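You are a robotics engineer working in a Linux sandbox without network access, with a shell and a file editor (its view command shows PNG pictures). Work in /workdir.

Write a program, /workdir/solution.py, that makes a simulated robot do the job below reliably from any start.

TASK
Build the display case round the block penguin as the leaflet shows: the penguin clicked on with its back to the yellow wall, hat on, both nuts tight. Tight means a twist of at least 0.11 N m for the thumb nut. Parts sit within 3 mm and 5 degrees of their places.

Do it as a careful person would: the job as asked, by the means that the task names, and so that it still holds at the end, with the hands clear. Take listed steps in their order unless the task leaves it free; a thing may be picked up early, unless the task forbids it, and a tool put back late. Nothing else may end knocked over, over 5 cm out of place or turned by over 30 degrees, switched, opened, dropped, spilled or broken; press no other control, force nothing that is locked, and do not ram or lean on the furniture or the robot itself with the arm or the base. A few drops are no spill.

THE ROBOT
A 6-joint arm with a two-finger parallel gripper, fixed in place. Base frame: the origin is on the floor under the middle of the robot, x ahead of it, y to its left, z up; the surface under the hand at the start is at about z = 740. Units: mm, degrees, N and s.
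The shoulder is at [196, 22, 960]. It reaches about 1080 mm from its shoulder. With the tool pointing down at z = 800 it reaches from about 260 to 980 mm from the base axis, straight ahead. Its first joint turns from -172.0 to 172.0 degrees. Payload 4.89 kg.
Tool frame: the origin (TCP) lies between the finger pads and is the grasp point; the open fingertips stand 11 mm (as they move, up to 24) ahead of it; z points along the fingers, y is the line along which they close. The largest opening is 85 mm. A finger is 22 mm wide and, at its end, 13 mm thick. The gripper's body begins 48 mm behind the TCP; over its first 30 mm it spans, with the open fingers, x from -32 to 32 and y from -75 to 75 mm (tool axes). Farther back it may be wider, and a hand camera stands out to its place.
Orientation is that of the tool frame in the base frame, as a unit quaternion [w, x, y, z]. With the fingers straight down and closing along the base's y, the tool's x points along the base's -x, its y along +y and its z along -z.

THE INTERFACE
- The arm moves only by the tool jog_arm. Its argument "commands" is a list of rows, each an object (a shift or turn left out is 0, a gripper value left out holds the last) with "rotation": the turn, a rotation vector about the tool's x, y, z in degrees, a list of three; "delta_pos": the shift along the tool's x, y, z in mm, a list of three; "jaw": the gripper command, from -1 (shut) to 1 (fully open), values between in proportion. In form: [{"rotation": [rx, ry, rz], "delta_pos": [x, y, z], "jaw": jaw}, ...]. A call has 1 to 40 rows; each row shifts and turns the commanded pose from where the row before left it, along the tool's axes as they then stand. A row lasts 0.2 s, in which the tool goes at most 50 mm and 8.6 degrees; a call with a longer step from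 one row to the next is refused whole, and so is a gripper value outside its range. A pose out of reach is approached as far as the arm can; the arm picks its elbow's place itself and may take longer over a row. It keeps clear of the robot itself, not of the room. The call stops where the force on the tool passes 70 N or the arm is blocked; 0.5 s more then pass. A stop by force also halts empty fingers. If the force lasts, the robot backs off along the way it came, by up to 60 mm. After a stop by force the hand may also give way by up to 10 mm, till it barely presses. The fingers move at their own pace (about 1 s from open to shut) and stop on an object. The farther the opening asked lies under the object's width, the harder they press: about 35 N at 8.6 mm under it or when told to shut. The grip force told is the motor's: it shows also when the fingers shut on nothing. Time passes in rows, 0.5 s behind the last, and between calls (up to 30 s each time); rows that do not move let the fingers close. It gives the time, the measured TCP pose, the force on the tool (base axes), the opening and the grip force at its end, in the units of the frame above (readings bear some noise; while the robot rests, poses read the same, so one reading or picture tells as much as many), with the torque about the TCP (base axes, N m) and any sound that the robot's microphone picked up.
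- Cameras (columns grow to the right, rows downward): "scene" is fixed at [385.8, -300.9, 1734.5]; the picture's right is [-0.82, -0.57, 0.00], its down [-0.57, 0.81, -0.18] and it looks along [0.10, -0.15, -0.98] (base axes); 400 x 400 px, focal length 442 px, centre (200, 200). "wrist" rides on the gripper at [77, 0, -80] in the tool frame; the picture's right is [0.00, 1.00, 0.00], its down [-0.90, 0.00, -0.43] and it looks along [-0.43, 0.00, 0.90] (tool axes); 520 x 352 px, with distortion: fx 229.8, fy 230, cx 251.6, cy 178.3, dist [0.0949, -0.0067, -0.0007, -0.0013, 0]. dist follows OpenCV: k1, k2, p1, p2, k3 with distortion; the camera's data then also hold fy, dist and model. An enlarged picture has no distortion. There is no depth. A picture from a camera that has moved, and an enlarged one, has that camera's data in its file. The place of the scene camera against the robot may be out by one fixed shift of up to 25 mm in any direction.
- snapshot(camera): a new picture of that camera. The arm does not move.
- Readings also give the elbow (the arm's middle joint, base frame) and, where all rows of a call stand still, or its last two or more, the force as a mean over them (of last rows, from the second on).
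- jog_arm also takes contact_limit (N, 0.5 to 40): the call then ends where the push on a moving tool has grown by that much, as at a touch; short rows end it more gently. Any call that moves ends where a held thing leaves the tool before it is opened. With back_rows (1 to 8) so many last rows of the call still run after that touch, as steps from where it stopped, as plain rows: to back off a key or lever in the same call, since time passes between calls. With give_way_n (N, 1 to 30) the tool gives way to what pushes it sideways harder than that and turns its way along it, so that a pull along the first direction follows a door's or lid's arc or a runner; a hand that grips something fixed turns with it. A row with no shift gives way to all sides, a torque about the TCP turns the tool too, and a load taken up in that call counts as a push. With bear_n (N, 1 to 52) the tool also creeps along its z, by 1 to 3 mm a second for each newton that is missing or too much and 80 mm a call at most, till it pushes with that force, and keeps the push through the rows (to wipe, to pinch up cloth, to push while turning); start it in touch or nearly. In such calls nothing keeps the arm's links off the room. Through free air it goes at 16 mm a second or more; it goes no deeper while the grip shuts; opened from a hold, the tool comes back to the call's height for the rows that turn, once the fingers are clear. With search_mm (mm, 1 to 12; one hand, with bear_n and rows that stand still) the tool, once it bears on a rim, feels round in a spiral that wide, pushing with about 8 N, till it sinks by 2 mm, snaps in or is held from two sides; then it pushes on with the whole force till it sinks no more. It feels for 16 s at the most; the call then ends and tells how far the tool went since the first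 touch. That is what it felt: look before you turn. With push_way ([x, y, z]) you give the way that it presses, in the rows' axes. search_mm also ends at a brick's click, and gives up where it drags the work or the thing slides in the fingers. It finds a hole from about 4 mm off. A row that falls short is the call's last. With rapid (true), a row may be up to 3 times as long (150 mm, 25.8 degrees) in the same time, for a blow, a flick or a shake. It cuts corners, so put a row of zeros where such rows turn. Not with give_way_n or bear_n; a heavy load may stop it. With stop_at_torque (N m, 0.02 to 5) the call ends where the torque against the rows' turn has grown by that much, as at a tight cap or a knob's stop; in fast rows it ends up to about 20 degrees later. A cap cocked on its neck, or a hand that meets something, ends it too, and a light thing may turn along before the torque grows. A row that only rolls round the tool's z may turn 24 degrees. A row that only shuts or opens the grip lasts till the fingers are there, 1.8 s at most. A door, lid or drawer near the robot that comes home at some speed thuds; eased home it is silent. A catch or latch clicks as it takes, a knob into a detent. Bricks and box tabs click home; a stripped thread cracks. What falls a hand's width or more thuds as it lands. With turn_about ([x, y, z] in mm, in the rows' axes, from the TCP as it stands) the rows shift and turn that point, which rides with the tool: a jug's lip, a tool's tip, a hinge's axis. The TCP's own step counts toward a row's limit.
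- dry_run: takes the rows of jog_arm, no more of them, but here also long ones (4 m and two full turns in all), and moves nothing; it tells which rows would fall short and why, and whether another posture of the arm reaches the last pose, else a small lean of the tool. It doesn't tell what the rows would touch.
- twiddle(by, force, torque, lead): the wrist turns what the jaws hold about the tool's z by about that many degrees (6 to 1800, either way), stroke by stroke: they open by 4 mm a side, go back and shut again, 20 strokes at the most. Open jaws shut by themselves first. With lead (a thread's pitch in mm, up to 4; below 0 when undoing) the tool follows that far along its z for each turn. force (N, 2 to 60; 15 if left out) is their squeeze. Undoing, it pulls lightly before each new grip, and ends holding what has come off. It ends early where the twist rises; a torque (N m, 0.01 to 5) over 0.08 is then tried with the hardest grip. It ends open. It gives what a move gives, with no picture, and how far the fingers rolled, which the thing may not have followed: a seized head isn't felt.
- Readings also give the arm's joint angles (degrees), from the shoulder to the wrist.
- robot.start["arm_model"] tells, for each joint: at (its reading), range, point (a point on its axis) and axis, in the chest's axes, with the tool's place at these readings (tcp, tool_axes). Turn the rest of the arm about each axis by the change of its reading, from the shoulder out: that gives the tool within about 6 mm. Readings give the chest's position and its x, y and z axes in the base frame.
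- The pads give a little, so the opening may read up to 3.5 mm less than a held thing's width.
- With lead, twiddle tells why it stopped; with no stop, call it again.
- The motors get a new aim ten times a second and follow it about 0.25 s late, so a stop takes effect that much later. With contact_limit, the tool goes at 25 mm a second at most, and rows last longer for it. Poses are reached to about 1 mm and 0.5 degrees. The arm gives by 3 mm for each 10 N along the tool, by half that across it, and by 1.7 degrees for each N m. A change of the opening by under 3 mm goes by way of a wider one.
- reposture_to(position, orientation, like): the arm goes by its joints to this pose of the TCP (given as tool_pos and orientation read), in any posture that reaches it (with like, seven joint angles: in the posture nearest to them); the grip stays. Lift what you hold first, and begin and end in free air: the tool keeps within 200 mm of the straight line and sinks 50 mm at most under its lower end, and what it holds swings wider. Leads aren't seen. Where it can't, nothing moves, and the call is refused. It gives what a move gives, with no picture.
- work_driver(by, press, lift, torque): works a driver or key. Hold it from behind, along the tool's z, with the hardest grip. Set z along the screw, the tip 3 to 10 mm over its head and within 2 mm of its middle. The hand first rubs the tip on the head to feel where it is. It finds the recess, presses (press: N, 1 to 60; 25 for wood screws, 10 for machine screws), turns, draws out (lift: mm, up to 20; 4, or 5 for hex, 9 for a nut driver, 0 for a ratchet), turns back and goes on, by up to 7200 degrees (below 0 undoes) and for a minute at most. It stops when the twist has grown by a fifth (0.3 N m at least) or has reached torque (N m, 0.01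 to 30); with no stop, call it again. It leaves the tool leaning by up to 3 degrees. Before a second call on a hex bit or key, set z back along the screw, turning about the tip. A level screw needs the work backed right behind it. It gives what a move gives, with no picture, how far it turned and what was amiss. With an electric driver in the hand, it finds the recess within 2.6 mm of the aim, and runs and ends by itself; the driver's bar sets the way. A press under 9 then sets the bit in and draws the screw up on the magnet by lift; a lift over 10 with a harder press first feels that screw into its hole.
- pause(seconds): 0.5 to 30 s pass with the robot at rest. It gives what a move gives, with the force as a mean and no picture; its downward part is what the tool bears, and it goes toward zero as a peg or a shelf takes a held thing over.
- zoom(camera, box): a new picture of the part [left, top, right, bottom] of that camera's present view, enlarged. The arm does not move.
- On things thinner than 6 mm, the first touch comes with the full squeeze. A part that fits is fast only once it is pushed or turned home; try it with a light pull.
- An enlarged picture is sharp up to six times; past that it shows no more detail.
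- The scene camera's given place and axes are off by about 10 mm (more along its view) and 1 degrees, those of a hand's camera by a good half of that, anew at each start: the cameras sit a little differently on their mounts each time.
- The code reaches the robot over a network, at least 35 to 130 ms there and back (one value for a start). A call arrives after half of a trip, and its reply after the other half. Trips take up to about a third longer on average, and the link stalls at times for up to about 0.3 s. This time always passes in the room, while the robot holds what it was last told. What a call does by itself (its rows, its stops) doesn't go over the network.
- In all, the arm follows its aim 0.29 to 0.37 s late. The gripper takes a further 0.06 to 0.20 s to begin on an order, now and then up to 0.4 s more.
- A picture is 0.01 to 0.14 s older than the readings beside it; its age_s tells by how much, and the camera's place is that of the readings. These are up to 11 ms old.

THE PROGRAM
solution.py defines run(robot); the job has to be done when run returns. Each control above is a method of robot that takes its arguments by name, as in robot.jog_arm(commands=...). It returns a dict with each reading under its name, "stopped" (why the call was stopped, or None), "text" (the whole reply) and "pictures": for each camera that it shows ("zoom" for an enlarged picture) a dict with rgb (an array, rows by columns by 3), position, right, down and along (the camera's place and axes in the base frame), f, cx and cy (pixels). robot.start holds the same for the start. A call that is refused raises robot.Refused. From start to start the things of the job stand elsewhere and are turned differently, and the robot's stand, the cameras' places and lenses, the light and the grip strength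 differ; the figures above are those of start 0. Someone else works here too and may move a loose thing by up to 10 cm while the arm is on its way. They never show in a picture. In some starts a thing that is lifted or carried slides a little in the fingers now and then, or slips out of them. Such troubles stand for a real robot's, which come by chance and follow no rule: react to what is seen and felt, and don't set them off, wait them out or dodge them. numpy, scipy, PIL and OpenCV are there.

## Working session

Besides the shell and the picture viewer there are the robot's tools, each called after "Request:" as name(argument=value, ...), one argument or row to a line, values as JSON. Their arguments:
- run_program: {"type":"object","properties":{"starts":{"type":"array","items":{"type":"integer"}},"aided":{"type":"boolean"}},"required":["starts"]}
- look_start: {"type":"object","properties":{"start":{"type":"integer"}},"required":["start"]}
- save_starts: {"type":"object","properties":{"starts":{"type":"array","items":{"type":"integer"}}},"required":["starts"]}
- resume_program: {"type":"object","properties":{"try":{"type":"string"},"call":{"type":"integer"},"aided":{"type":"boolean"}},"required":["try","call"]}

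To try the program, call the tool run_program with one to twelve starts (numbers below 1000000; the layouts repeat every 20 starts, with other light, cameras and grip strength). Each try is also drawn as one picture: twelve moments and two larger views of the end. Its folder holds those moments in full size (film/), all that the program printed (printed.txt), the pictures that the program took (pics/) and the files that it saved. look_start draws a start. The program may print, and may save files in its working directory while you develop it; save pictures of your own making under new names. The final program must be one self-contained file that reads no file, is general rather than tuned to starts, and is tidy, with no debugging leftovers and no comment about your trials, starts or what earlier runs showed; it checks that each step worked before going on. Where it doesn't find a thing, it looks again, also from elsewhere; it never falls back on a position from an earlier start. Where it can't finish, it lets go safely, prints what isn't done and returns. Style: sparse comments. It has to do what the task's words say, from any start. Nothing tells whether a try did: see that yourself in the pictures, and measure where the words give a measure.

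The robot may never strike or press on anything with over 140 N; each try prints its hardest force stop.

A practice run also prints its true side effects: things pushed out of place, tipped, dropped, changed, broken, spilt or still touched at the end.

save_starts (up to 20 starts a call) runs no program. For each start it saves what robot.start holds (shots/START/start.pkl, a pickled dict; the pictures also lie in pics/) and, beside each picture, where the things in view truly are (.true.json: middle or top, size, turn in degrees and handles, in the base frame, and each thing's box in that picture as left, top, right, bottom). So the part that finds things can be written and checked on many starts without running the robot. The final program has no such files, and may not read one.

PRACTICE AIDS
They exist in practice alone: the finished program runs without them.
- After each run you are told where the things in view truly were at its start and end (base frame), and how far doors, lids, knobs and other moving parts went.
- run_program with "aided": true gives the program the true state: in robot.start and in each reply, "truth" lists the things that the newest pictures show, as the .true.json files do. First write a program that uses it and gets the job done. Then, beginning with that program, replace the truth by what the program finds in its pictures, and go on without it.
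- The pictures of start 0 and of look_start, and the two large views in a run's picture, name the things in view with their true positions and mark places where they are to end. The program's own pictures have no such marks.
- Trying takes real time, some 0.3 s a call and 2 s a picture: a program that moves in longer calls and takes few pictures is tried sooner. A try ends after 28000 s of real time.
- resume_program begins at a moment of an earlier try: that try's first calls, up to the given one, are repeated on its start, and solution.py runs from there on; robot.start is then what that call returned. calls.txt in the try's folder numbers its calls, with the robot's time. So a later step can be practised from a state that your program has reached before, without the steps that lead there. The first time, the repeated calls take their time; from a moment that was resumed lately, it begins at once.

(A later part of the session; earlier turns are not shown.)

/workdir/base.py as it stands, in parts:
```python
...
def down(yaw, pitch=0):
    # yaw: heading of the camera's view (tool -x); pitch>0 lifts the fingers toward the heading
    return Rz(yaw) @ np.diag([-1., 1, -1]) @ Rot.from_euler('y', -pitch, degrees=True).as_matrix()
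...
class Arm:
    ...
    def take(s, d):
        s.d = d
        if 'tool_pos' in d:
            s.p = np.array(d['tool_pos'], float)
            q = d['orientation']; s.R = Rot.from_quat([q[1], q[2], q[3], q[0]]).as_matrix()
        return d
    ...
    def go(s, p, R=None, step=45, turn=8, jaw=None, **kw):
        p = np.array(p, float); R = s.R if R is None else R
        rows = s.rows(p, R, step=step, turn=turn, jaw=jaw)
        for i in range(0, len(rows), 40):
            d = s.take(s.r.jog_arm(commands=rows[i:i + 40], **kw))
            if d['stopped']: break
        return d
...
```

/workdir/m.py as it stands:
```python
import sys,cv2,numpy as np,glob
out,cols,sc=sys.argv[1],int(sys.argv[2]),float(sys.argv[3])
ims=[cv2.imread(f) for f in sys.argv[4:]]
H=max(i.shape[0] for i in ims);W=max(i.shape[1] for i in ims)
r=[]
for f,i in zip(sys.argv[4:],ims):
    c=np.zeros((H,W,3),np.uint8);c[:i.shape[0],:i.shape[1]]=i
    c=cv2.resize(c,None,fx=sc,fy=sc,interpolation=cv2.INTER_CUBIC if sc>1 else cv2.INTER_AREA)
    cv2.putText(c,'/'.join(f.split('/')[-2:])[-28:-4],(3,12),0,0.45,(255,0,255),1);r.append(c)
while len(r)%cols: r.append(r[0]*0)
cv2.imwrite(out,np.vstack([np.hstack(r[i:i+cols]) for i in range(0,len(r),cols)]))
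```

```bash
cd /workdir; R=runs/005_start0; cat $R/printed.txt | grep -v chest; python3 m.py v/a.png 3 1.5 $R/{g1,g0,g-0.5,g-1,s-1,s1}.png;  python3 m.py v/b.png 3 1 $R/w{1,0,-0.25,-0.5,-0.8,-1}.png
```

```text
t: 5.2
tool_pos: [520.3, -440.9, 1150.3]
orientation: [0.655, 0.27, 0.652, -0.27]
force: [0.6, -0.1, -0.2]
torque: [0.01, 0.01, 0.02]
grip_width: 85.2
grip_force: 0.1
joint angles: [-62.9, 18.7, 0.0, 124.3, 233.3, 71.9, 0.2]
elbow: [128.4, -116.9, 1360.2]
joints allow a turn about the tool's z of: [170.0, -170.0]
1 85.2 0.0 6.5
0.5 64.3 0.0 8.3
0 42.5 0.2 10.0
-0.25 32.6 0.1 11.8
-0.5 21.0 0.0 13.3
-0.8 8.8 0.0 15.1
-1 0.0 28.6 16.7
t: 19.9
tool_pos: [520.5, -440.4, 1149.8]
orientation: [0.651, 0.655, 0.269, 0.272]
force: [0.0, -1.1, 0.1]
torque: [0.02, -0.03, 0.03]
grip_width: 0.0
grip_force: 28.4
joint angles: [-62.8, 18.5, 0.0, 124.4, 232.7, 72.3, 90.3]
elbow: [127.5, -117.6, 1365.6]
joints allow a turn about the tool's z of: [80.0, -260.0]
29.4 [400.5, -348.7, 999.5] [0.0, 0.386, 0.923, -0.003] [-0.5, -0.1, 0.6]
30.3 [400.5, -348.7, 999.5] [0.0, 0.386, 0.923, -0.003] [0.2, -0.2, 0.1]
31.1 [400.5, -348.7, 999.5] [0.0, 0.386, 0.923, -0.003] [0.2, 0.2, 0.2]
32.0 [399.5, -348.3, 999.2] [0.0, 0.386, 0.923, -0.003] [0.3, -0.3, -0.3]
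32.9 [399.5, -348.2, 999.2] [0.0, 0.386, 0.923, -0.003] [0.4, -0.1, 0.8]
33.7 [399.5, -348.2, 999.2] [0.0, 0.386, 0.923, -0.003] [-0.6, 0.7, -0.6]
34.6 [399.5, -348.2, 999.2] [0.0, 0.386, 0.923, -0.003] [0.0, -0.8, 0.2]
35.4 [399.5, -348.2, 999.2] [0.0, 0.386, 0.923, -0.003] [1.0, -0.3, -0.4]
36.3 [399.5, -348.2, 999.2] [0.0, 0.386, 0.923, -0.003] [0.4, 0.5, -0.1]
37.1 [399.5, -348.2, 999.2] [0.0, 0.386, 0.923, -0.003] [0.1, -0.3, 0.0]
38.0 [399.5, -348.2, 999.2] [0.0, 0.386, 0.923, -0.003] [0.1, -0.5, -0.5]
38.8 [399.5, -348.2, 999.2] [0.0, 0.386, 0.923, -0.003] [0.1, 0.3, -0.5]
39.9 [342.8, -290.4, 999.0] [0.003, 0.386, 0.923, -0.003] [-1.1, -0.3, 0.3]
40.9 [343.0, -290.7, 998.9] [0.0, 0.386, 0.923, -0.003] [0.5, -0.8, 0.1]
42.0 [343.0, -290.7, 998.9] [0.0, 0.386, 0.923, -0.003] [1.0, 0.0, 0.1]
43.0 [343.0, -290.7, 998.9] [0.0, 0.386, 0.923, -0.003] [-0.2, 0.3, 0.2]
44.1 [343.0, -290.7, 998.9] [0.0, 0.386, 0.923, -0.003] [-0.2, 0.4, 0.0]
45.1 [399.9, -348.4, 999.4] [-0.002, 0.386, 0.923, -0.002] [-0.5, 0.6, 0.6]
46.0 [399.7, -348.5, 999.1] [0.0, 0.386, 0.923, -0.003] [0.0, 0.8, -0.6]
46.8 [399.7, -348.4, 999.2] [0.0, 0.386, 0.923, -0.003] [0.1, -0.6, 0.4]
47.7 [399.7, -348.4, 999.1] [0.0, 0.386, 0.923, -0.003] [0.2, 1.1, 0.0]
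48.5 [399.7, -348.4, 999.1] [0.0, 0.386, 0.923, -0.003] [-0.2, -0.2, -0.2]
50.2 [343.2, -291.8, 1000.0] [0.0, 0.386, 0.923, -0.003] [0.5, 0.4, 0.0]
51.8 [399.7, -348.8, 1000.2] [0.0, 0.386, 0.923, -0.003] [1.0, 1.2, 0.1]
t: 51.8
tool_pos: [399.7, -348.8, 1000.2]
orientation: [0.0, 0.386, 0.923, -0.003]
force: [1.0, 1.2, 0.1]
mean force: [0.82, -0.63, 0.31]
torque: [0.02, 0.03, -0.04]
grip_width: 85.3
grip_force: 0.1
joint angles: [-61.6, 0.3, 0.0, 111.1, 111.6, 90.2, -16.2]
elbow: [65.1, 2.6, 1383.5]
joints allow a turn about the tool's z of: [190.0, -150.0]
{'stopped': None, 'text': 'would fall short: row 1, 2 (row 1: joint 3 at its end (1 is at the shoulder); short by 208.0 mm and 0.0 degrees; no clear posture reaches the last pose from here)', 'would fall short': 'row 1, 2 (row 1: joint 3 at its end (1 is at the shoulder); short by 208.0 mm and 0.0 degrees; no clear posture reaches the last pose from here)', 'pictures': {}}
```

View /workdir/v/a.png

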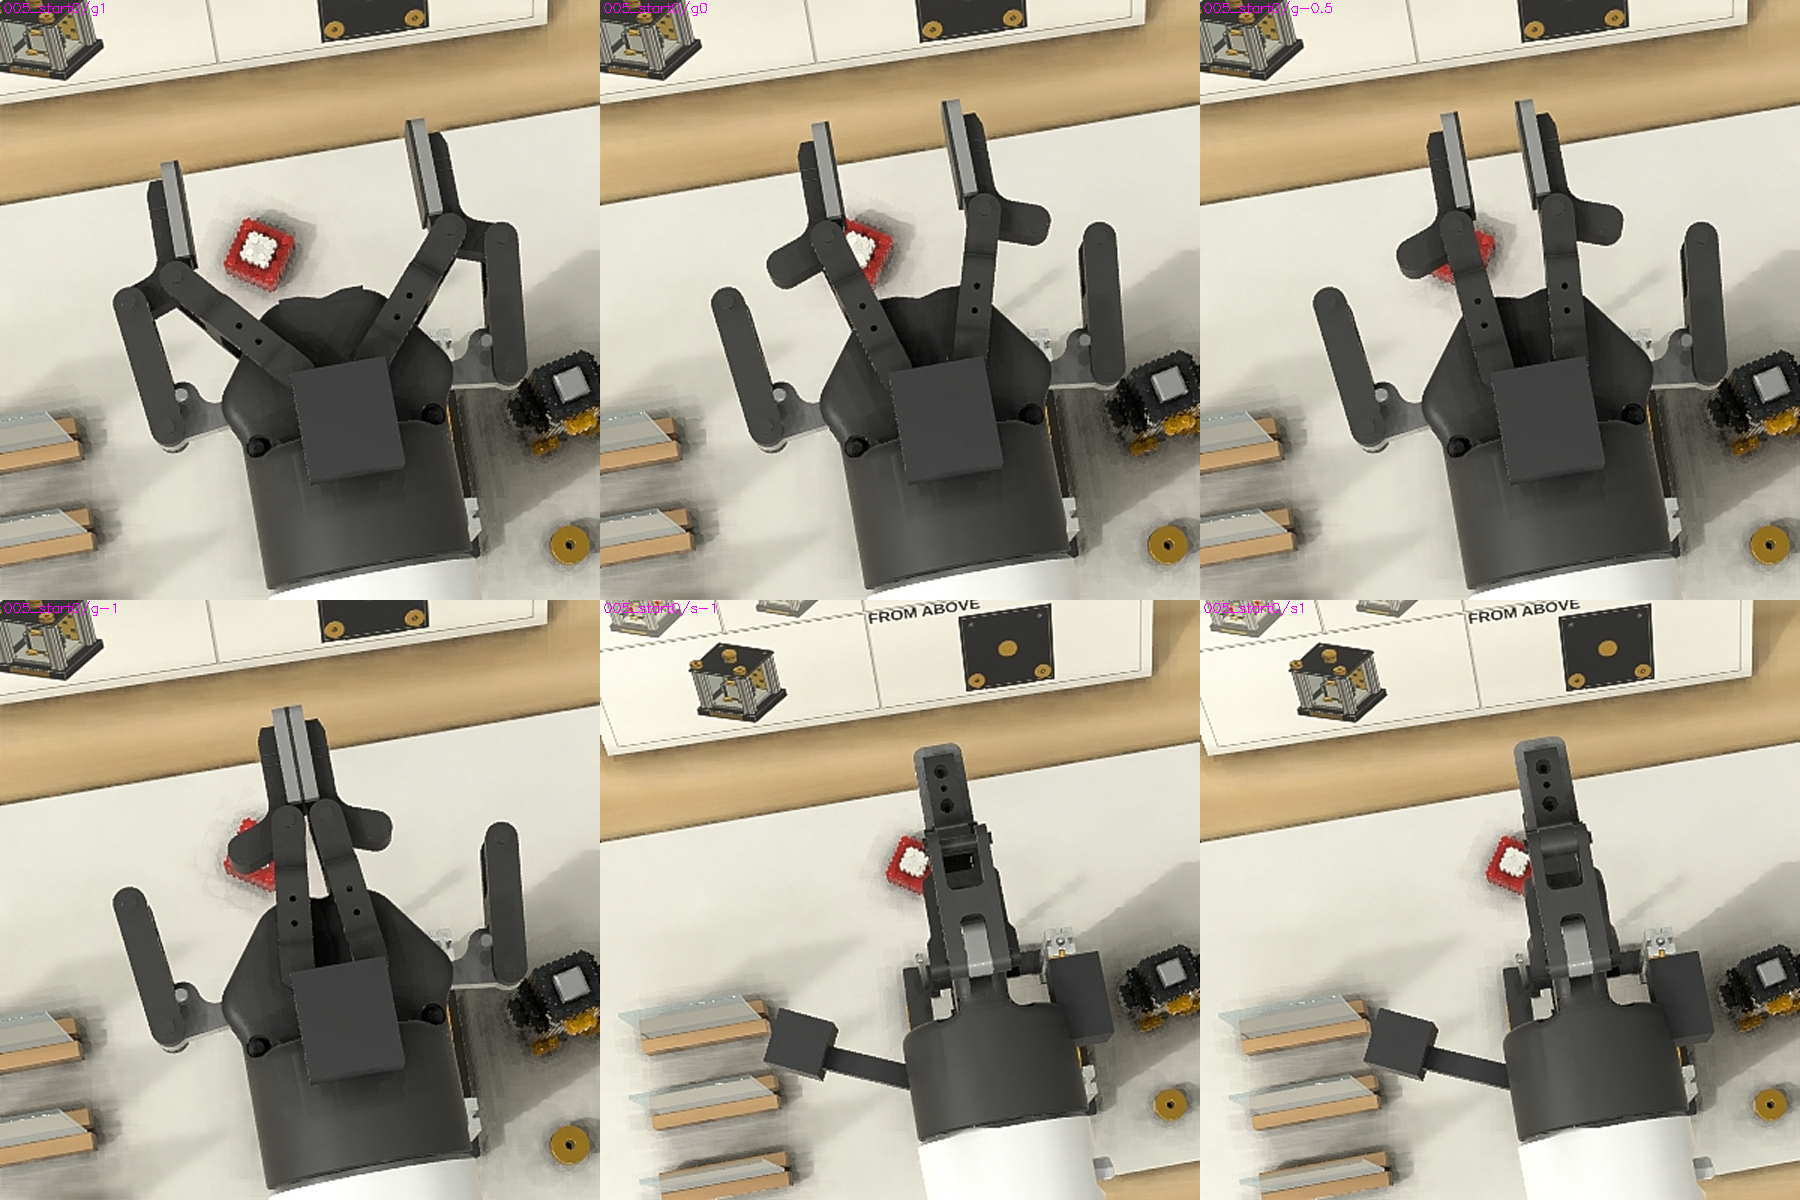

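View /workdir/v/b.png

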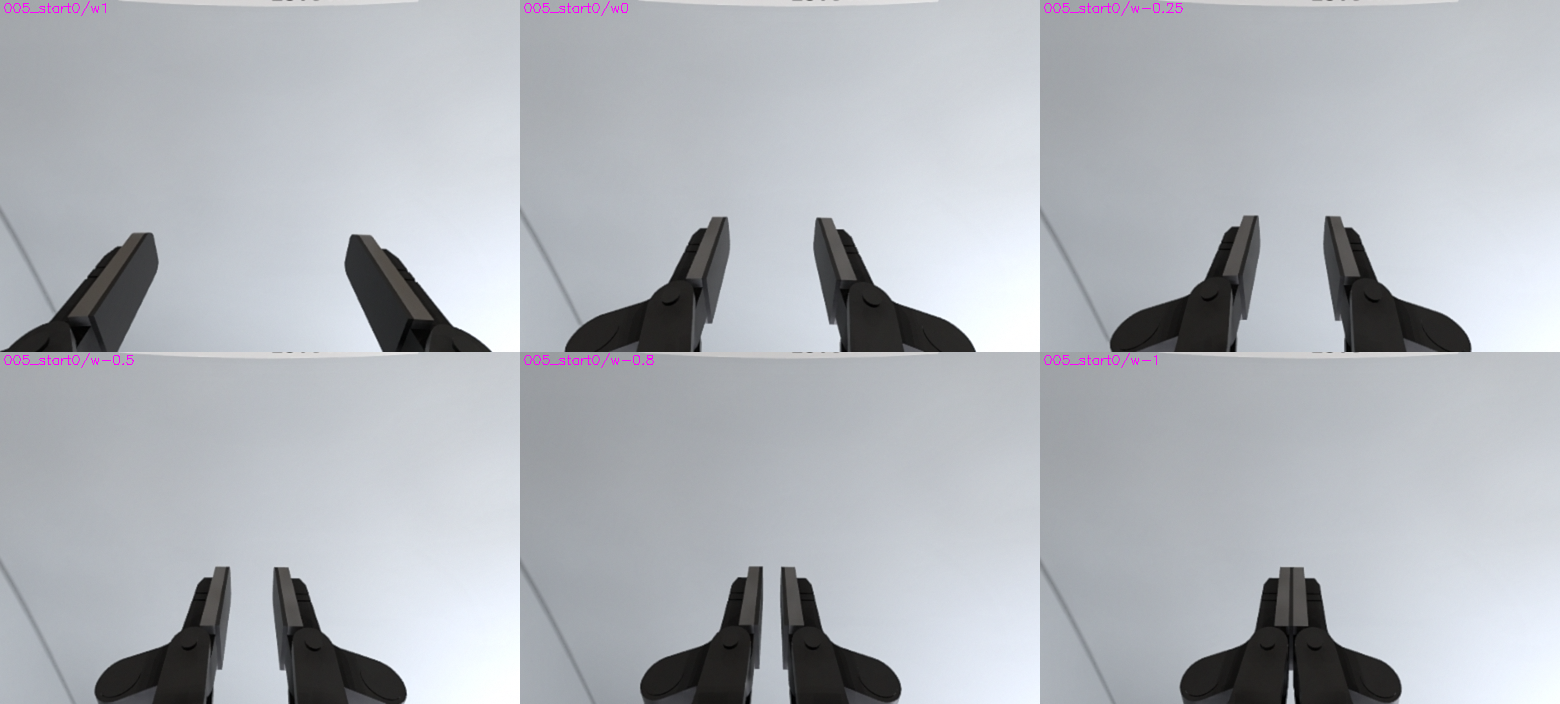

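```bash
cd /workdir; cat > e4.py <<'E'
def run(robot):
    a = Arm(robot)
    a.go([460,-400,950], down(-45))
    a.take(robot.jog_arm(commands=[{}]*3))
    def rep(tag):
        v = R0.T @ (a.p - p0); r = Rot.from_matrix(R0.T @ a.R).as_rotvec(degrees=True)
        print(tag, np.round(v,1), np.round(r,2), a.d['joint angles'])
    for ax in range(3):
        p0, R0 = a.p, a.R; c = 0
        for s in [0.25]*12 + [-0.25]*12:
            v = [0,0,0]; v[ax] = s; c += s
            a.take(robot.jog_arm(commands=[dict(delta_pos=v), {}])); rep(f'ax{ax} {c:.2f}')
    for ax in (1,2):
        p0, R0 = a.p, a.R; c = 0
        for s in [0.15]*7 + [-0.15]*7:
            v = [0,0,0]; v[ax] = s; c += s
            a.take(robot.jog_arm(commands=[dict(rotation=v), {}])); rep(f'rot{ax} {c:.2f}')
    p0, R0 = a.p, a.R; c = 0
    for s in [0]*4+[0.25]*8:
        c += s
        a.take(robot.jog_arm(commands=[dict(delta_pos=[s,0,-8]), {}, dict(delta_pos=[0,0,8]), {}, {}])); rep(f'hop {c:.2f}')
    p0, R0 = a.p, a.R; c = 0
    for s in range(12):
        a.take(robot.jog_arm(commands=[dict(delta_pos=[0,0,1.]), {}])); rep(f'z {s+1}')
    for s in range(6):
        a.take(robot.jog_arm(commands=[dict(delta_pos=[0,0,1.])]*5, contact_limit=5)); rep(f'zc {s+1}')
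E
cat base.py e4.py > solution.py
```

```text
(no output)
```

Request:
run_program(
  starts=[0],
  aided=true,
)

```text
start 0: the program ran to its end; ended at 151 s after 132 calls; force stops 0; side effects: none; picture: runs/006_start0/film.png
truly, at the start (base frame, mm): case plinth middle [463.0, -407.0, 815.0], turned 133.0 degrees; corner post middle [296.0, -499.0, 798.0], turned -135.0 degrees; corner post middle [246.0, -548.0, 798.0], turned -135.0 degrees; acrylic pane middle [567.0, -218.0, 797.0], turned -135.0 degrees; acrylic pane middle [606.0, -257.0, 797.0], turned -135.0 degrees; acrylic pane middle [644.0, -296.0, 797.0], turned -135.0 degrees; case lid middle [361.0, -682.0, 761.0], turned -147.0 degrees; block penguin middle [386.0, -505.0, 786.0], turned -123.0 degrees; red bobble hat middle [589.0, -480.0, 760.0], turned 12.0 degrees; thumb nut middle [370.0, -326.0, 747.0], turned 141.0 degrees; thumb nut middle [337.0, -440.0, 755.0], turned -36.0 degrees; case work board middle [501.0, -436.0, 754.0], turned -135.0 degrees
truly, at the end (base frame, mm): case plinth middle [463.0, -407.0, 815.0], turned 133.0 degrees; corner post middle [296.0, -499.0, 798.0], turned -135.0 degrees; corner post middle [246.0, -548.0, 798.0], turned -135.0 degrees; acrylic pane middle [567.0, -218.0, 797.0], turned -135.0 degrees; acrylic pane middle [606.0, -257.0, 797.0], turned -135.0 degrees; acrylic pane middle [644.0, -296.0, 797.0], turned -135.0 degrees; case lid middle [361.0, -682.0, 761.0], turned -147.0 degrees; block penguin middle [386.0, -505.0, 786.0], turned -123.0 degrees; red bobble hat middle [589.0, -480.0, 760.0], turned 12.0 degrees; thumb nut middle [370.0, -326.0, 747.0], turned 141.0 degrees; thumb nut middle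 [337.0, -440.0, 755.0], turned -36.0 degrees; case work board middle [501.0, -436.0, 754.0], turned -135.0 degrees; case leaflet middle [748.0, -634.0, 873.0], turned -136.0 degrees
rot2 -0.00 [ 0.1  0.  -0.1] [ 0.14 -0.56 -0.  ] [-58.8, 13.8, 0.0, 103.8, 117.8, 89.9, -13.8]
hop 0.00 [-0.1 -0.9 -0.4] [0. 0. 0.] [-58.9, 13.7, 0.0, 103.8, 117.8, 89.9, -13.9]
hop 0.00 [-0.  -0.8 -0.6] [0. 0. 0.] [-58.9, 13.7, 0.0, 103.8, 117.7, 89.9, -13.9]
hop 0.00 [ 0.1  0.  -0.3] [0. 0. 0.] [-58.8, 13.7, 0.0, 103.8, 117.8, 89.9, -13.8]
hop 0.00 [ 0.1  0.  -0.3] [0. 0. 0.] [-58.8, 13.7, 0.0, 103.8, 117.8, 89.9, -13.8]
hop 0.25 [ 0.3  0.  -0.1] [0. 0. 0.] [-58.8, 13.7, 0.0, 103.8, 117.8, 89.9, -13.8]
hop 0.50 [ 0.3  0.  -0.4] [0. 0. 0.] [-58.8, 13.7, 0.0, 103.8, 117.8, 89.9, -13.8]
hop 0.75 [ 0.4  0.1 -0.5] [0. 0. 0.] [-58.8, 13.7, 0.0, 103.8, 117.7, 89.9, -13.8]
hop 1.00 [ 0.4  0.1 -0.7] [0. 0. 0.] [-58.8, 13.7, 0.0, 103.8, 117.7, 89.9, -13.8]
hop 1.25 [ 1.6 -0.6 -1.1] [0. 0. 0.] [-58.9, 13.5, 0.0, 104.0, 117.7, 89.9, -13.9]
hop 1.50 [ 1.3  0.4 -0.5] [0. 0. 0.] [-58.8, 13.5, 0.0, 104.0, 117.8, 89.9, -13.9]
hop 1.75 [ 1.6  0.4 -0.5] [0. 0. 0.] [-58.8, 13.5, 0.0, 104.1, 117.8, 89.9, -13.9]
hop 2.00 [ 1.6  0.5 -0.5] [0. 0. 0.] [-58.8, 13.5, 0.0, 104.1, 117.8, 89.9, -13.8]
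z 1 [ 0.1 -0.1  0.9] [0. 0. 0.] [-58.8, 13.6, 0.0, 104.1, 117.9, 89.9, -13.8]
z 2 [ 0.2 -0.1  2. ] [0. 0. 0.] [-58.8, 13.6, 0.0, 104.2, 118.1, 89.9, -13.8]
z 3 [ 0.4 -0.1  2.7] [0. 0. 0.] [-58.8, 13.7, 0.0, 104.3, 118.2, 89.9, -13.8]
z 4 [ 0.2 -0.1  3.8] [0. 0. 0.] [-58.8, 13.8, 0.0, 104.4, 118.4, 89.9, -13.8]
z 5 [0.1 0.1 4.7] [0. 0. 0.] [-58.8, 13.8, 0.0, 104.5, 118.5, 89.9, -13.8]
z 6 [ 0.  -0.1  6.1] [0. 0. 0.] [-58.8, 13.9, 0.0, 104.5, 118.7, 89.9, -13.8]
z 7 [ 0.2 -0.1  6.8] [0. 0. 0.] [-58.8, 14.0, 0.0, 104.6, 118.8, 89.9, -13.8]
z 8 [ 0.2 -0.1  7.7] [0. 0. 0.] [-58.8, 14.0, 0.0, 104.7, 119.0, 89.9, -13.8]
z 9 [-1.  -0.2  8.8] [0. 0. 0.] [-58.8, 14.2, 0.0, 104.6, 119.1, 89.9, -13.8]
z 10 [-0.8 -1.1 10. ] [0. 0. 0.] [-58.9, 14.3, 0.0, 104.7, 119.2, 89.9, -13.9]
z 11 [-0.8 -0.1 11. ] [0. 0. 0.] [-58.8, 14.4, 0.0, 104.8, 119.4, 89.9, -13.8]
z 12 [-0.8 -0.3 12.1] [0. 0. 0.] [-58.8, 14.4, 0.0, 104.9, 119.5, 89.9, -13.8]
zc 1 [ 0.6 -0.9 17.5] [0. 0. 0.] [-58.9, 14.7, 0.0, 105.5, 120.4, 89.9, -14.0]
zc 2 [ 0.3 -0.2 22.2] [0. 0. 0.] [-58.8, 15.0, 0.0, 105.8, 121.1, 89.9, -13.9]
zc 3 [ 0.  -0.2 26.4] [0. 0. 0.] [-58.8, 15.3, 0.0, 106.1, 121.7, 89.9, -13.9]
zc 4 [-0.8 -0.2 32. ] [0. 0. 0.] [-58.8, 15.9, 0.0, 106.3, 122.4, 89.9, -13.8]
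zc 5 [-0.3 -0.4 37.2] [0. 0. 0.] [-58.8, 16.2, 0.0, 106.8, 123.2, 89.9, -13.8]
zc 6 [ 0.2 -0.4 41.8] [0. 0. 0.] [-58.8, 16.5, 0.0, 107.2, 123.9, 89.9, -13.9]
```

```bash
cd /workdir; R=runs/006_start0; cat $R/printed.txt | sed 's/, 0.0,/,/; s/  */ /g; s/\[ /[/g' | cut -d'[' -f1-3 | paste - - - | column -t -s$'\t'
```

```text
bash: column: command not found
```

```bash
cd /workdir; R=runs/006_start0; head -100 $R/printed.txt | sed 's/, 0.0,/,/; s/  */ /g; s/\[ /[/g' | awk -F'[' '{ if ($1 ~ /rot/) print $1 "[" $2 "[" $3; else print $1 "[" $2}' | paste - - - - 
```

```text
ax0 0.25 [0. 0. 0.] 	ax0 0.50 [0. 0. 0.] 	ax0 0.75 [0. 0. 0.] 	ax0 1.00 [0. 0. 0.] 
ax0 1.25 [0.9 0.2 0.1] 	ax0 1.50 [0.9 0.2 0.2] 	ax0 1.75 [0.9 0.2 0.2] 	ax0 2.00 [0.9 0.2 0.2] 
ax0 2.25 [0.9 0.2 0.2] 	ax0 2.50 [0.9 0.2 0.2] 	ax0 2.75 [1.8 0.3 -0. ] 	ax0 3.00 [1.8 0.3 0.1] 
ax0 2.75 [1.8 0.3 0.1] 	ax0 2.50 [1.8 0.3 0.1] 	ax0 2.25 [1.8 0.3 0.1] 	ax0 2.00 [0.9 0.4 0.2] 
ax0 1.75 [0.9 0.4 0.1] 	ax0 1.50 [1. 0.3 0.2] 	ax0 1.25 [0.9 0.4 0.2] 	ax0 1.00 [0.9 0.4 0.2] 
ax0 0.75 [0.9 0.4 0.2] 	ax0 0.50 [-0.1 -0. 0.1] 	ax0 0.25 [-0.1 -0. 0. ] 	ax0 0.00 [-0.1 -0. 0.1] 
ax1 0.25 [0. 0. 0.] 	ax1 0.50 [0. 0. 0.] 	ax1 0.75 [-0.2 1.1 0. ] 	ax1 1.00 [-0.1 1. 0. ] 
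ax1 1.25 [-0.1 1. 0. ] 	ax1 1.50 [-0.1 1. 0. ] 	ax1 1.75 [-0.3 2.1 0.1] 	ax1 2.00 [-0.3 2.1 0. ] 
ax1 2.25 [-0.3 2.1 0.1] 	ax1 2.50 [-0.3 2.1 0.1] 	ax1 2.75 [-0.3 2.1 0.1] 	ax1 3.00 [-0.3 2.1 0.1] 
ax1 2.75 [-0.3 2.1 0.1] 	ax1 2.50 [-0.3 2.1 0.1] 	ax1 2.25 [-0.3 2.1 0.1] 	ax1 2.00 [-0.3 2.1 0.1] 
ax1 1.75 [-0.2 1.1 -0.1] 	ax1 1.50 [-0.2 1.1 0. ] 	ax1 1.25 [-0.2 1.1 -0.1] 	ax1 1.00 [-0.2 1.1 0. ] 
ax1 0.75 [-0.2 1.1 0. ] 	ax1 0.50 [-0.2 1.1 -0.1] 	ax1 0.25 [0.1 0.1 0.9] 	ax1 0.00 [0.1 0.1 0.8] 
ax2 0.25 [0. 0. 0.] 	ax2 0.50 [0. 0. 0.] 	ax2 0.75 [0. 0. 0.] 	ax2 1.00 [0. 0. 0.] 
ax2 1.25 [0. 0. 0.] 	ax2 1.50 [0. 0. 0.] 	ax2 1.75 [0.1 0.2 1.1] 	ax2 2.00 [0.1 0.2 1. ] 
ax2 2.25 [0.1 0.2 1. ] 	ax2 2.50 [0.1 0.2 1. ] 	ax2 2.75 [0. 0. 1.8] 	ax2 3.00 [0. 0. 1.7] 
ax2 2.75 [0. 0. 1.7] 	ax2 2.50 [-0.1 0.1 0.8] 	ax2 2.25 [-0.1 0.1 0.8] 	ax2 2.00 [-0.1 0.1 0.8] 
ax2 1.75 [-0.1 0.1 0.8] 	ax2 1.50 [-0.1 0.1 0.8] 	ax2 1.25 [0. 0.1 0.1] 	ax2 1.00 [0. 0.1 0.1] 
ax2 0.75 [0. 0.1 0.1] 	ax2 0.50 [0. 0.1 0.1] 	ax2 0.25 [0. 0.1 0.1] 	ax2 0.00 [0. 0.1 0.1] 
rot1 0.15 [-0.1 0.1 0.1] [-0.14 0.56 0. ] 	rot1 0.30 [-0.1 0.1 0. ] [-0.14 0.56 0. ] 	rot1 0.45 [-0.1 -0. 0. ] [-0.14 0.56 0. ] 	rot1 0.60 [0. 0. 0.] [-0.14 0.56 0. ] 
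rot1 0.75 [-0.5 -0.1 -0.1] [-0.18 1.07 0. ] 	rot1 0.90 [-0.4 -0.1 -0.1] [-0.18 1.07 0. ] 	rot1 1.05 [-0.4 -0.1 -0.1] [-0.18 1.07 0. ] 	rot1 0.90 [-0.4 -0.1 -0.1] [-0.18 1.07 0. ] 
rot1 0.75 [-0.4 -0.1 -0.1] [-0.18 1.07 0. ] 	rot1 0.60 [-0.4 -0.1 -0.1] [-0.18 1.07 0. ] 	rot1 0.45 [-0.2 -0.1 -0.1] [-0.14 0.56 0. ] 	rot1 0.30 [-0.4 -0.1 -0.1] [-0.14 0.56 0. ] 
rot1 0.15 [-0.4 -0.1 -0.1] [-0.14 0.56 0. ] 	rot1 -0.00 [-0.4 -0.1 -0.1] [-0.14 0.56 0. ] 	rot2 0.15 [0. 0. 0.] [0. 0. 0.] 	rot2 0.30 [0.1 -0.1 -0.1] [0.14 -0.56 0.47] 
rot2 0.45 [0.1 0. 0. ] [0.14 -0.56 0.47] 	rot2 0.60 [0.1 0. 0. ] [0.14 -0.56 0.47] 	rot2 0.75 [0.1 0. 0. ] [0.14 -0.56 0.47] 	rot2 0.90 [0.1 0. 0. ] [0.14 -0.56 0.98] 
rot2 1.05 [0.1 0. 0. ] [0.14 -0.56 0.98] 	rot2 0.90 [0.1 0. 0. ] [0.14 -0.56 0.98] 	rot2 0.75 [0.1 0. 0. ] [0.14 -0.56 0.98] 	rot2 0.60 [0.1 0. 0. ] [0.14 -0.56 0.98] 
rot2 0.45 [0.1 0. 0. ] [0.14 -0.56 0.47] 	rot2 0.30 [0.1 0. 0. ] [0.14 -0.56 0.47] 	rot2 0.15 [0.1 0. 0. ] [0.14 -0.56 0.47] 	rot2 -0.00 [0.1 0. -0.1] [0.14 -0.56 -0. ] 
```

```bash
cd /workdir; R=runs/006_start0; sed -n '1,14p;73,100p' $R/printed.txt | sed 's/, 0.0,/,/; s/  */ /g; s/\[ /[/g'; python3 - <<'E'
import pickle,glob,numpy as np
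from scipy.spatial.transform import Rotation as Rot
for f in sorted(glob.glob('runs/004_start0/*.pkl')):
    d=pickle.load(open(f,'rb'));p=d['pic'];R=d['R']
    C=np.array([p['right'],p['down'],p['along']]).T
    M=R.T@C
    if 'M0' not in dir(): M0=M
    print(f[-10:],np.round(R.T@(p['position']-d['p']),2),np.round(Rot.from_matrix(M@M0.T).as_rotvec(degrees=True),2),np.round(Rot.from_matrix(R).as_euler('ZYX',degrees=True),2))
E
```

```text
ax0 0.25 [0. 0. 0.] [0. 0. 0.] [-58.8, 13.7, 103.8, 117.7, 89.9, -13.8]
ax0 0.50 [0. 0. 0.] [0. 0. 0.] [-58.8, 13.7, 103.8, 117.7, 89.9, -13.8]
ax0 0.75 [0. 0. 0.] [0. 0. 0.] [-58.8, 13.7, 103.8, 117.7, 89.9, -13.8]
ax0 1.00 [0. 0. 0.] [0. 0. 0.] [-58.8, 13.7, 103.8, 117.7, 89.9, -13.8]
ax0 1.25 [0.9 0.2 0.1] [0. 0. 0.] [-58.8, 13.6, 104.0, 117.8, 89.9, -13.9]
ax0 1.50 [0.9 0.2 0.2] [0. 0. 0.] [-58.8, 13.6, 104.0, 117.8, 89.9, -13.9]
ax0 1.75 [0.9 0.2 0.2] [0. 0. 0.] [-58.8, 13.6, 104.0, 117.8, 89.9, -13.9]
ax0 2.00 [0.9 0.2 0.2] [0. 0. 0.] [-58.8, 13.6, 104.0, 117.8, 89.9, -13.9]
ax0 2.25 [0.9 0.2 0.2] [0. 0. 0.] [-58.8, 13.6, 104.0, 117.8, 89.9, -13.9]
ax0 2.50 [0.9 0.2 0.2] [0. 0. 0.] [-58.8, 13.6, 104.0, 117.8, 89.9, -13.9]
ax0 2.75 [1.8 0.3 -0. ] [0. 0. 0.] [-58.8, 13.4, 104.1, 117.8, 89.9, -13.9]
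ax0 3.00 [1.8 0.3 0.1] [0. 0. 0.] [-58.8, 13.4, 104.1, 117.8, 89.9, -13.9]
ax0 2.75 [1.8 0.3 0.1] [0. 0. 0.] [-58.8, 13.4, 104.1, 117.8, 89.9, -13.9]
ax0 2.50 [1.8 0.3 0.1] [0. 0. 0.] [-58.8, 13.4, 104.1, 117.8, 89.9, -13.9]
rot1 0.15 [-0.1 0.1 0.1] [-0.14 0.56 0. ] [-58.7, 14.0, 103.4, 117.1, 90.0, -13.8]
rot1 0.30 [-0.1 0.1 0. ] [-0.14 0.56 0. ] [-58.7, 14.0, 103.4, 117.1, 90.0, -13.8]
rot1 0.45 [-0.1 -0. 0. ] [-0.14 0.56 0. ] [-58.7, 14.0, 103.4, 117.1, 90.0, -13.8]
rot1 0.60 [0. 0. 0.] [-0.14 0.56 0. ] [-58.7, 14.0, 103.4, 117.1, 90.0, -13.8]
rot1 0.75 [-0.5 -0.1 -0.1] [-0.18 1.07 0. ] [-58.7, 14.2, 102.9, 116.4, 90.0, -13.8]
rot1 0.90 [-0.4 -0.1 -0.1] [-0.18 1.07 0. ] [-58.7, 14.2, 102.9, 116.4, 90.0, -13.8]
rot1 1.05 [-0.4 -0.1 -0.1] [-0.18 1.07 0. ] [-58.7, 14.2, 102.9, 116.4, 90.0, -13.8]
rot1 0.90 [-0.4 -0.1 -0.1] [-0.18 1.07 0. ] [-58.7, 14.2, 102.9, 116.4, 90.0, -13.8]
rot1 0.75 [-0.4 -0.1 -0.1] [-0.18 1.07 0. ] [-58.7, 14.2, 102.9, 116.4, 90.0, -13.8]
rot1 0.60 [-0.4 -0.1 -0.1] [-0.18 1.07 0. ] [-58.7, 14.2, 102.9, 116.4, 90.0, -13.8]
rot1 0.45 [-0.2 -0.1 -0.1] [-0.14 0.56 0. ] [-58.7, 14.0, 103.4, 117.1, 90.0, -13.8]
rot1 0.30 [-0.4 -0.1 -0.1] [-0.14 0.56 0. ] [-58.7, 14.0, 103.4, 117.1, 90.0, -13.8]
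rot1 0.15 [-0.4 -0.1 -0.1] [-0.14 0.56 0. ] [-58.7, 14.0, 103.4, 117.1, 90.0, -13.8]
rot1 -0.00 [-0.4 -0.1 -0.1] [-0.14 0.56 0. ] [-58.7, 14.0, 103.4, 117.1, 90.0, -13.8]
rot2 0.15 [0. 0. 0.] [0. 0. 0.] [-58.7, 14.0, 103.4, 117.1, 90.0, -13.8]
rot2 0.30 [0.1 -0.1 -0.1] [0.14 -0.56 0.47] [-58.8, 13.8, 103.8, 117.8, 89.9, -13.3]
rot2 0.45 [0.1 0. 0. ] [0.14 -0.56 0.47] [-58.8, 13.8, 103.8, 117.8, 89.9, -13.3]
rot2 0.60 [0.1 0. 0. ] [0.14 -0.56 0.47] [-58.8, 13.8, 103.8, 117.8, 89.9, -13.3]
rot2 0.75 [0.1 0. 0. ] [0.14 -0.56 0.47] [-58.8, 13.8, 103.8, 117.8, 89.9, -13.3]
rot2 0.90 [0.1 0. 0. ] [0.14 -0.56 0.98] [-58.8, 13.8, 103.8, 117.8, 89.9, -12.8]
rot2 1.05 [0.1 0. 0. ] [0.14 -0.56 0.98] [-58.8, 13.8, 103.8, 117.8, 89.9, -12.8]
rot2 0.90 [0.1 0. 0. ] [0.14 -0.56 0.98] [-58.8, 13.8, 103.8, 117.8, 89.9, -12.8]
rot2 0.75 [0.1 0. 0. ] [0.14 -0.56 0.98] [-58.8, 13.8, 103.8, 117.8, 89.9, -12.8]
rot2 0.60 [0.1 0. 0. ] [0.14 -0.56 0.98] [-58.8, 13.8, 103.8, 117.8, 89.9, -12.8]
rot2 0.45 [0.1 0. 0. ] [0.14 -0.56 0.47] [-58.8, 13.8, 103.8, 117.8, 89.9, -13.3]
rot2 0.30 [0.1 0. 0. ] [0.14 -0.56 0.47] [-58.8, 13.8, 103.8, 117.8, 89.9, -13.3]
rot2 0.15 [0.1 0. 0. ] [0.14 -0.56 0.47] [-58.8, 13.8, 103.8, 117.8, 89.9, -13.3]
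rot2 -0.00 [0.1 0. -0.1] [0.14 -0.56 -0. ] [-58.8, 13.8, 103.8, 117.8, 89.9, -13.8]
t0/hat.pkl [ 77.36  -0.1  -78.8 ] [-0. -0. -0.] [134.82   0.   180.  ]
t0/lid.pkl [ 7.738e+01  5.000e-02 -7.867e+01] [-0.05  0.01  0.09] [ 1.3497e+02 -1.7000e-01 -1.7981e+02]
t0/nut.pkl [ 7.717e+01 -2.000e-02 -7.893e+01] [-0.02  0.01  0.05] [ 135.44   -0.27 -179.76]
/pane0.pkl [ 77.82  -0.11 -78.7 ] [0.02 0.   0.05] [135.01   9.93 179.99]
/pane1.pkl [ 76.77  -0.36 -78.63] [-0.1   0.17  0.06] [ 4.4670e+01  1.7000e-01 -1.7981e+02]
t0/pe0.pkl [ 77.5    0.16 -79.  ] [0.03 0.05 0.05] [147.12   0.22 179.94]
t0/pe1.pkl [ 77.    -0.51 -78.96] [-0.19  0.22  0.08] [ 57.33   0.41 179.96]
t0/pe2.pkl [ 76.63  -0.38 -78.61] [ 0.07  0.13 -0.07] [-10.44  -0.37 179.69]
t0/pe3.pkl [ 77.    -0.59 -78.8 ] [-0.02  0.08 -0.02] [  79.77   -0.29 -179.65]
t0/pe4.pkl [ 7.754e+01  7.000e-02 -7.878e+01] [ 0.03 -0.01  0.05] [159.83   0.21 179.85]
t0/pe5.pkl [ 76.81   0.31 -78.69] [0.19 0.14 0.02] [-123.03   -0.31 -179.91]
t0/pl0.pkl [ 76.75  -0.33 -78.56] [-0.01  0.11  0.04] [ 4.3180e+01 -1.1000e-01  1.7996e+02]
t0/pl1.pkl [ 77.24   0.14 -78.74] [0.09 0.07 0.09] [ 132.82   -0.27 -179.76]
t0/pl2.pkl [ 77.14   0.31 -78.76] [ 0.2   0.06 -0.01] [-1.3693e+02  4.0000e-02  1.7989e+02]
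0/plc0.pkl [ 7.672e+01  2.000e-02 -7.876e+01] [0.04 0.04 0.05] [ 133.44  -25.79 -179.98]
0/plc1.pkl [ 76.64  -0.45 -78.44] [-0.07 -0.04 -0.04] [ 132.82  -25.52 -179.82]
0/plc2.pkl [ 76.98  -0.32 -78.54] [-0.06  0.01  0.02] [ 132.81  -25.62 -179.77]
0/plc3.pkl [ 77.12  -0.18 -78.76] [ 0.02 -0.03  0.06] [ 132.82  -25.52 -179.82]
plstud.pkl [ 76.84   0.1  -78.87] [0.01 0.04 0.06] [133.15 -25.72 179.67]
/pltop.pkl [ 76.84   0.1  -78.87] [0.01 0.04 0.06] [133.15 -25.72 179.67]
stside.pkl [ 7.778e+01  3.000e-02 -7.890e+01] [0.05 0.03 0.02] [135.01   9.93 179.99]
osttop.pkl [ 76.76   0.   -78.55] [-0.08  0.03  0.04] [ 135.13  -25.75 -179.99]
```

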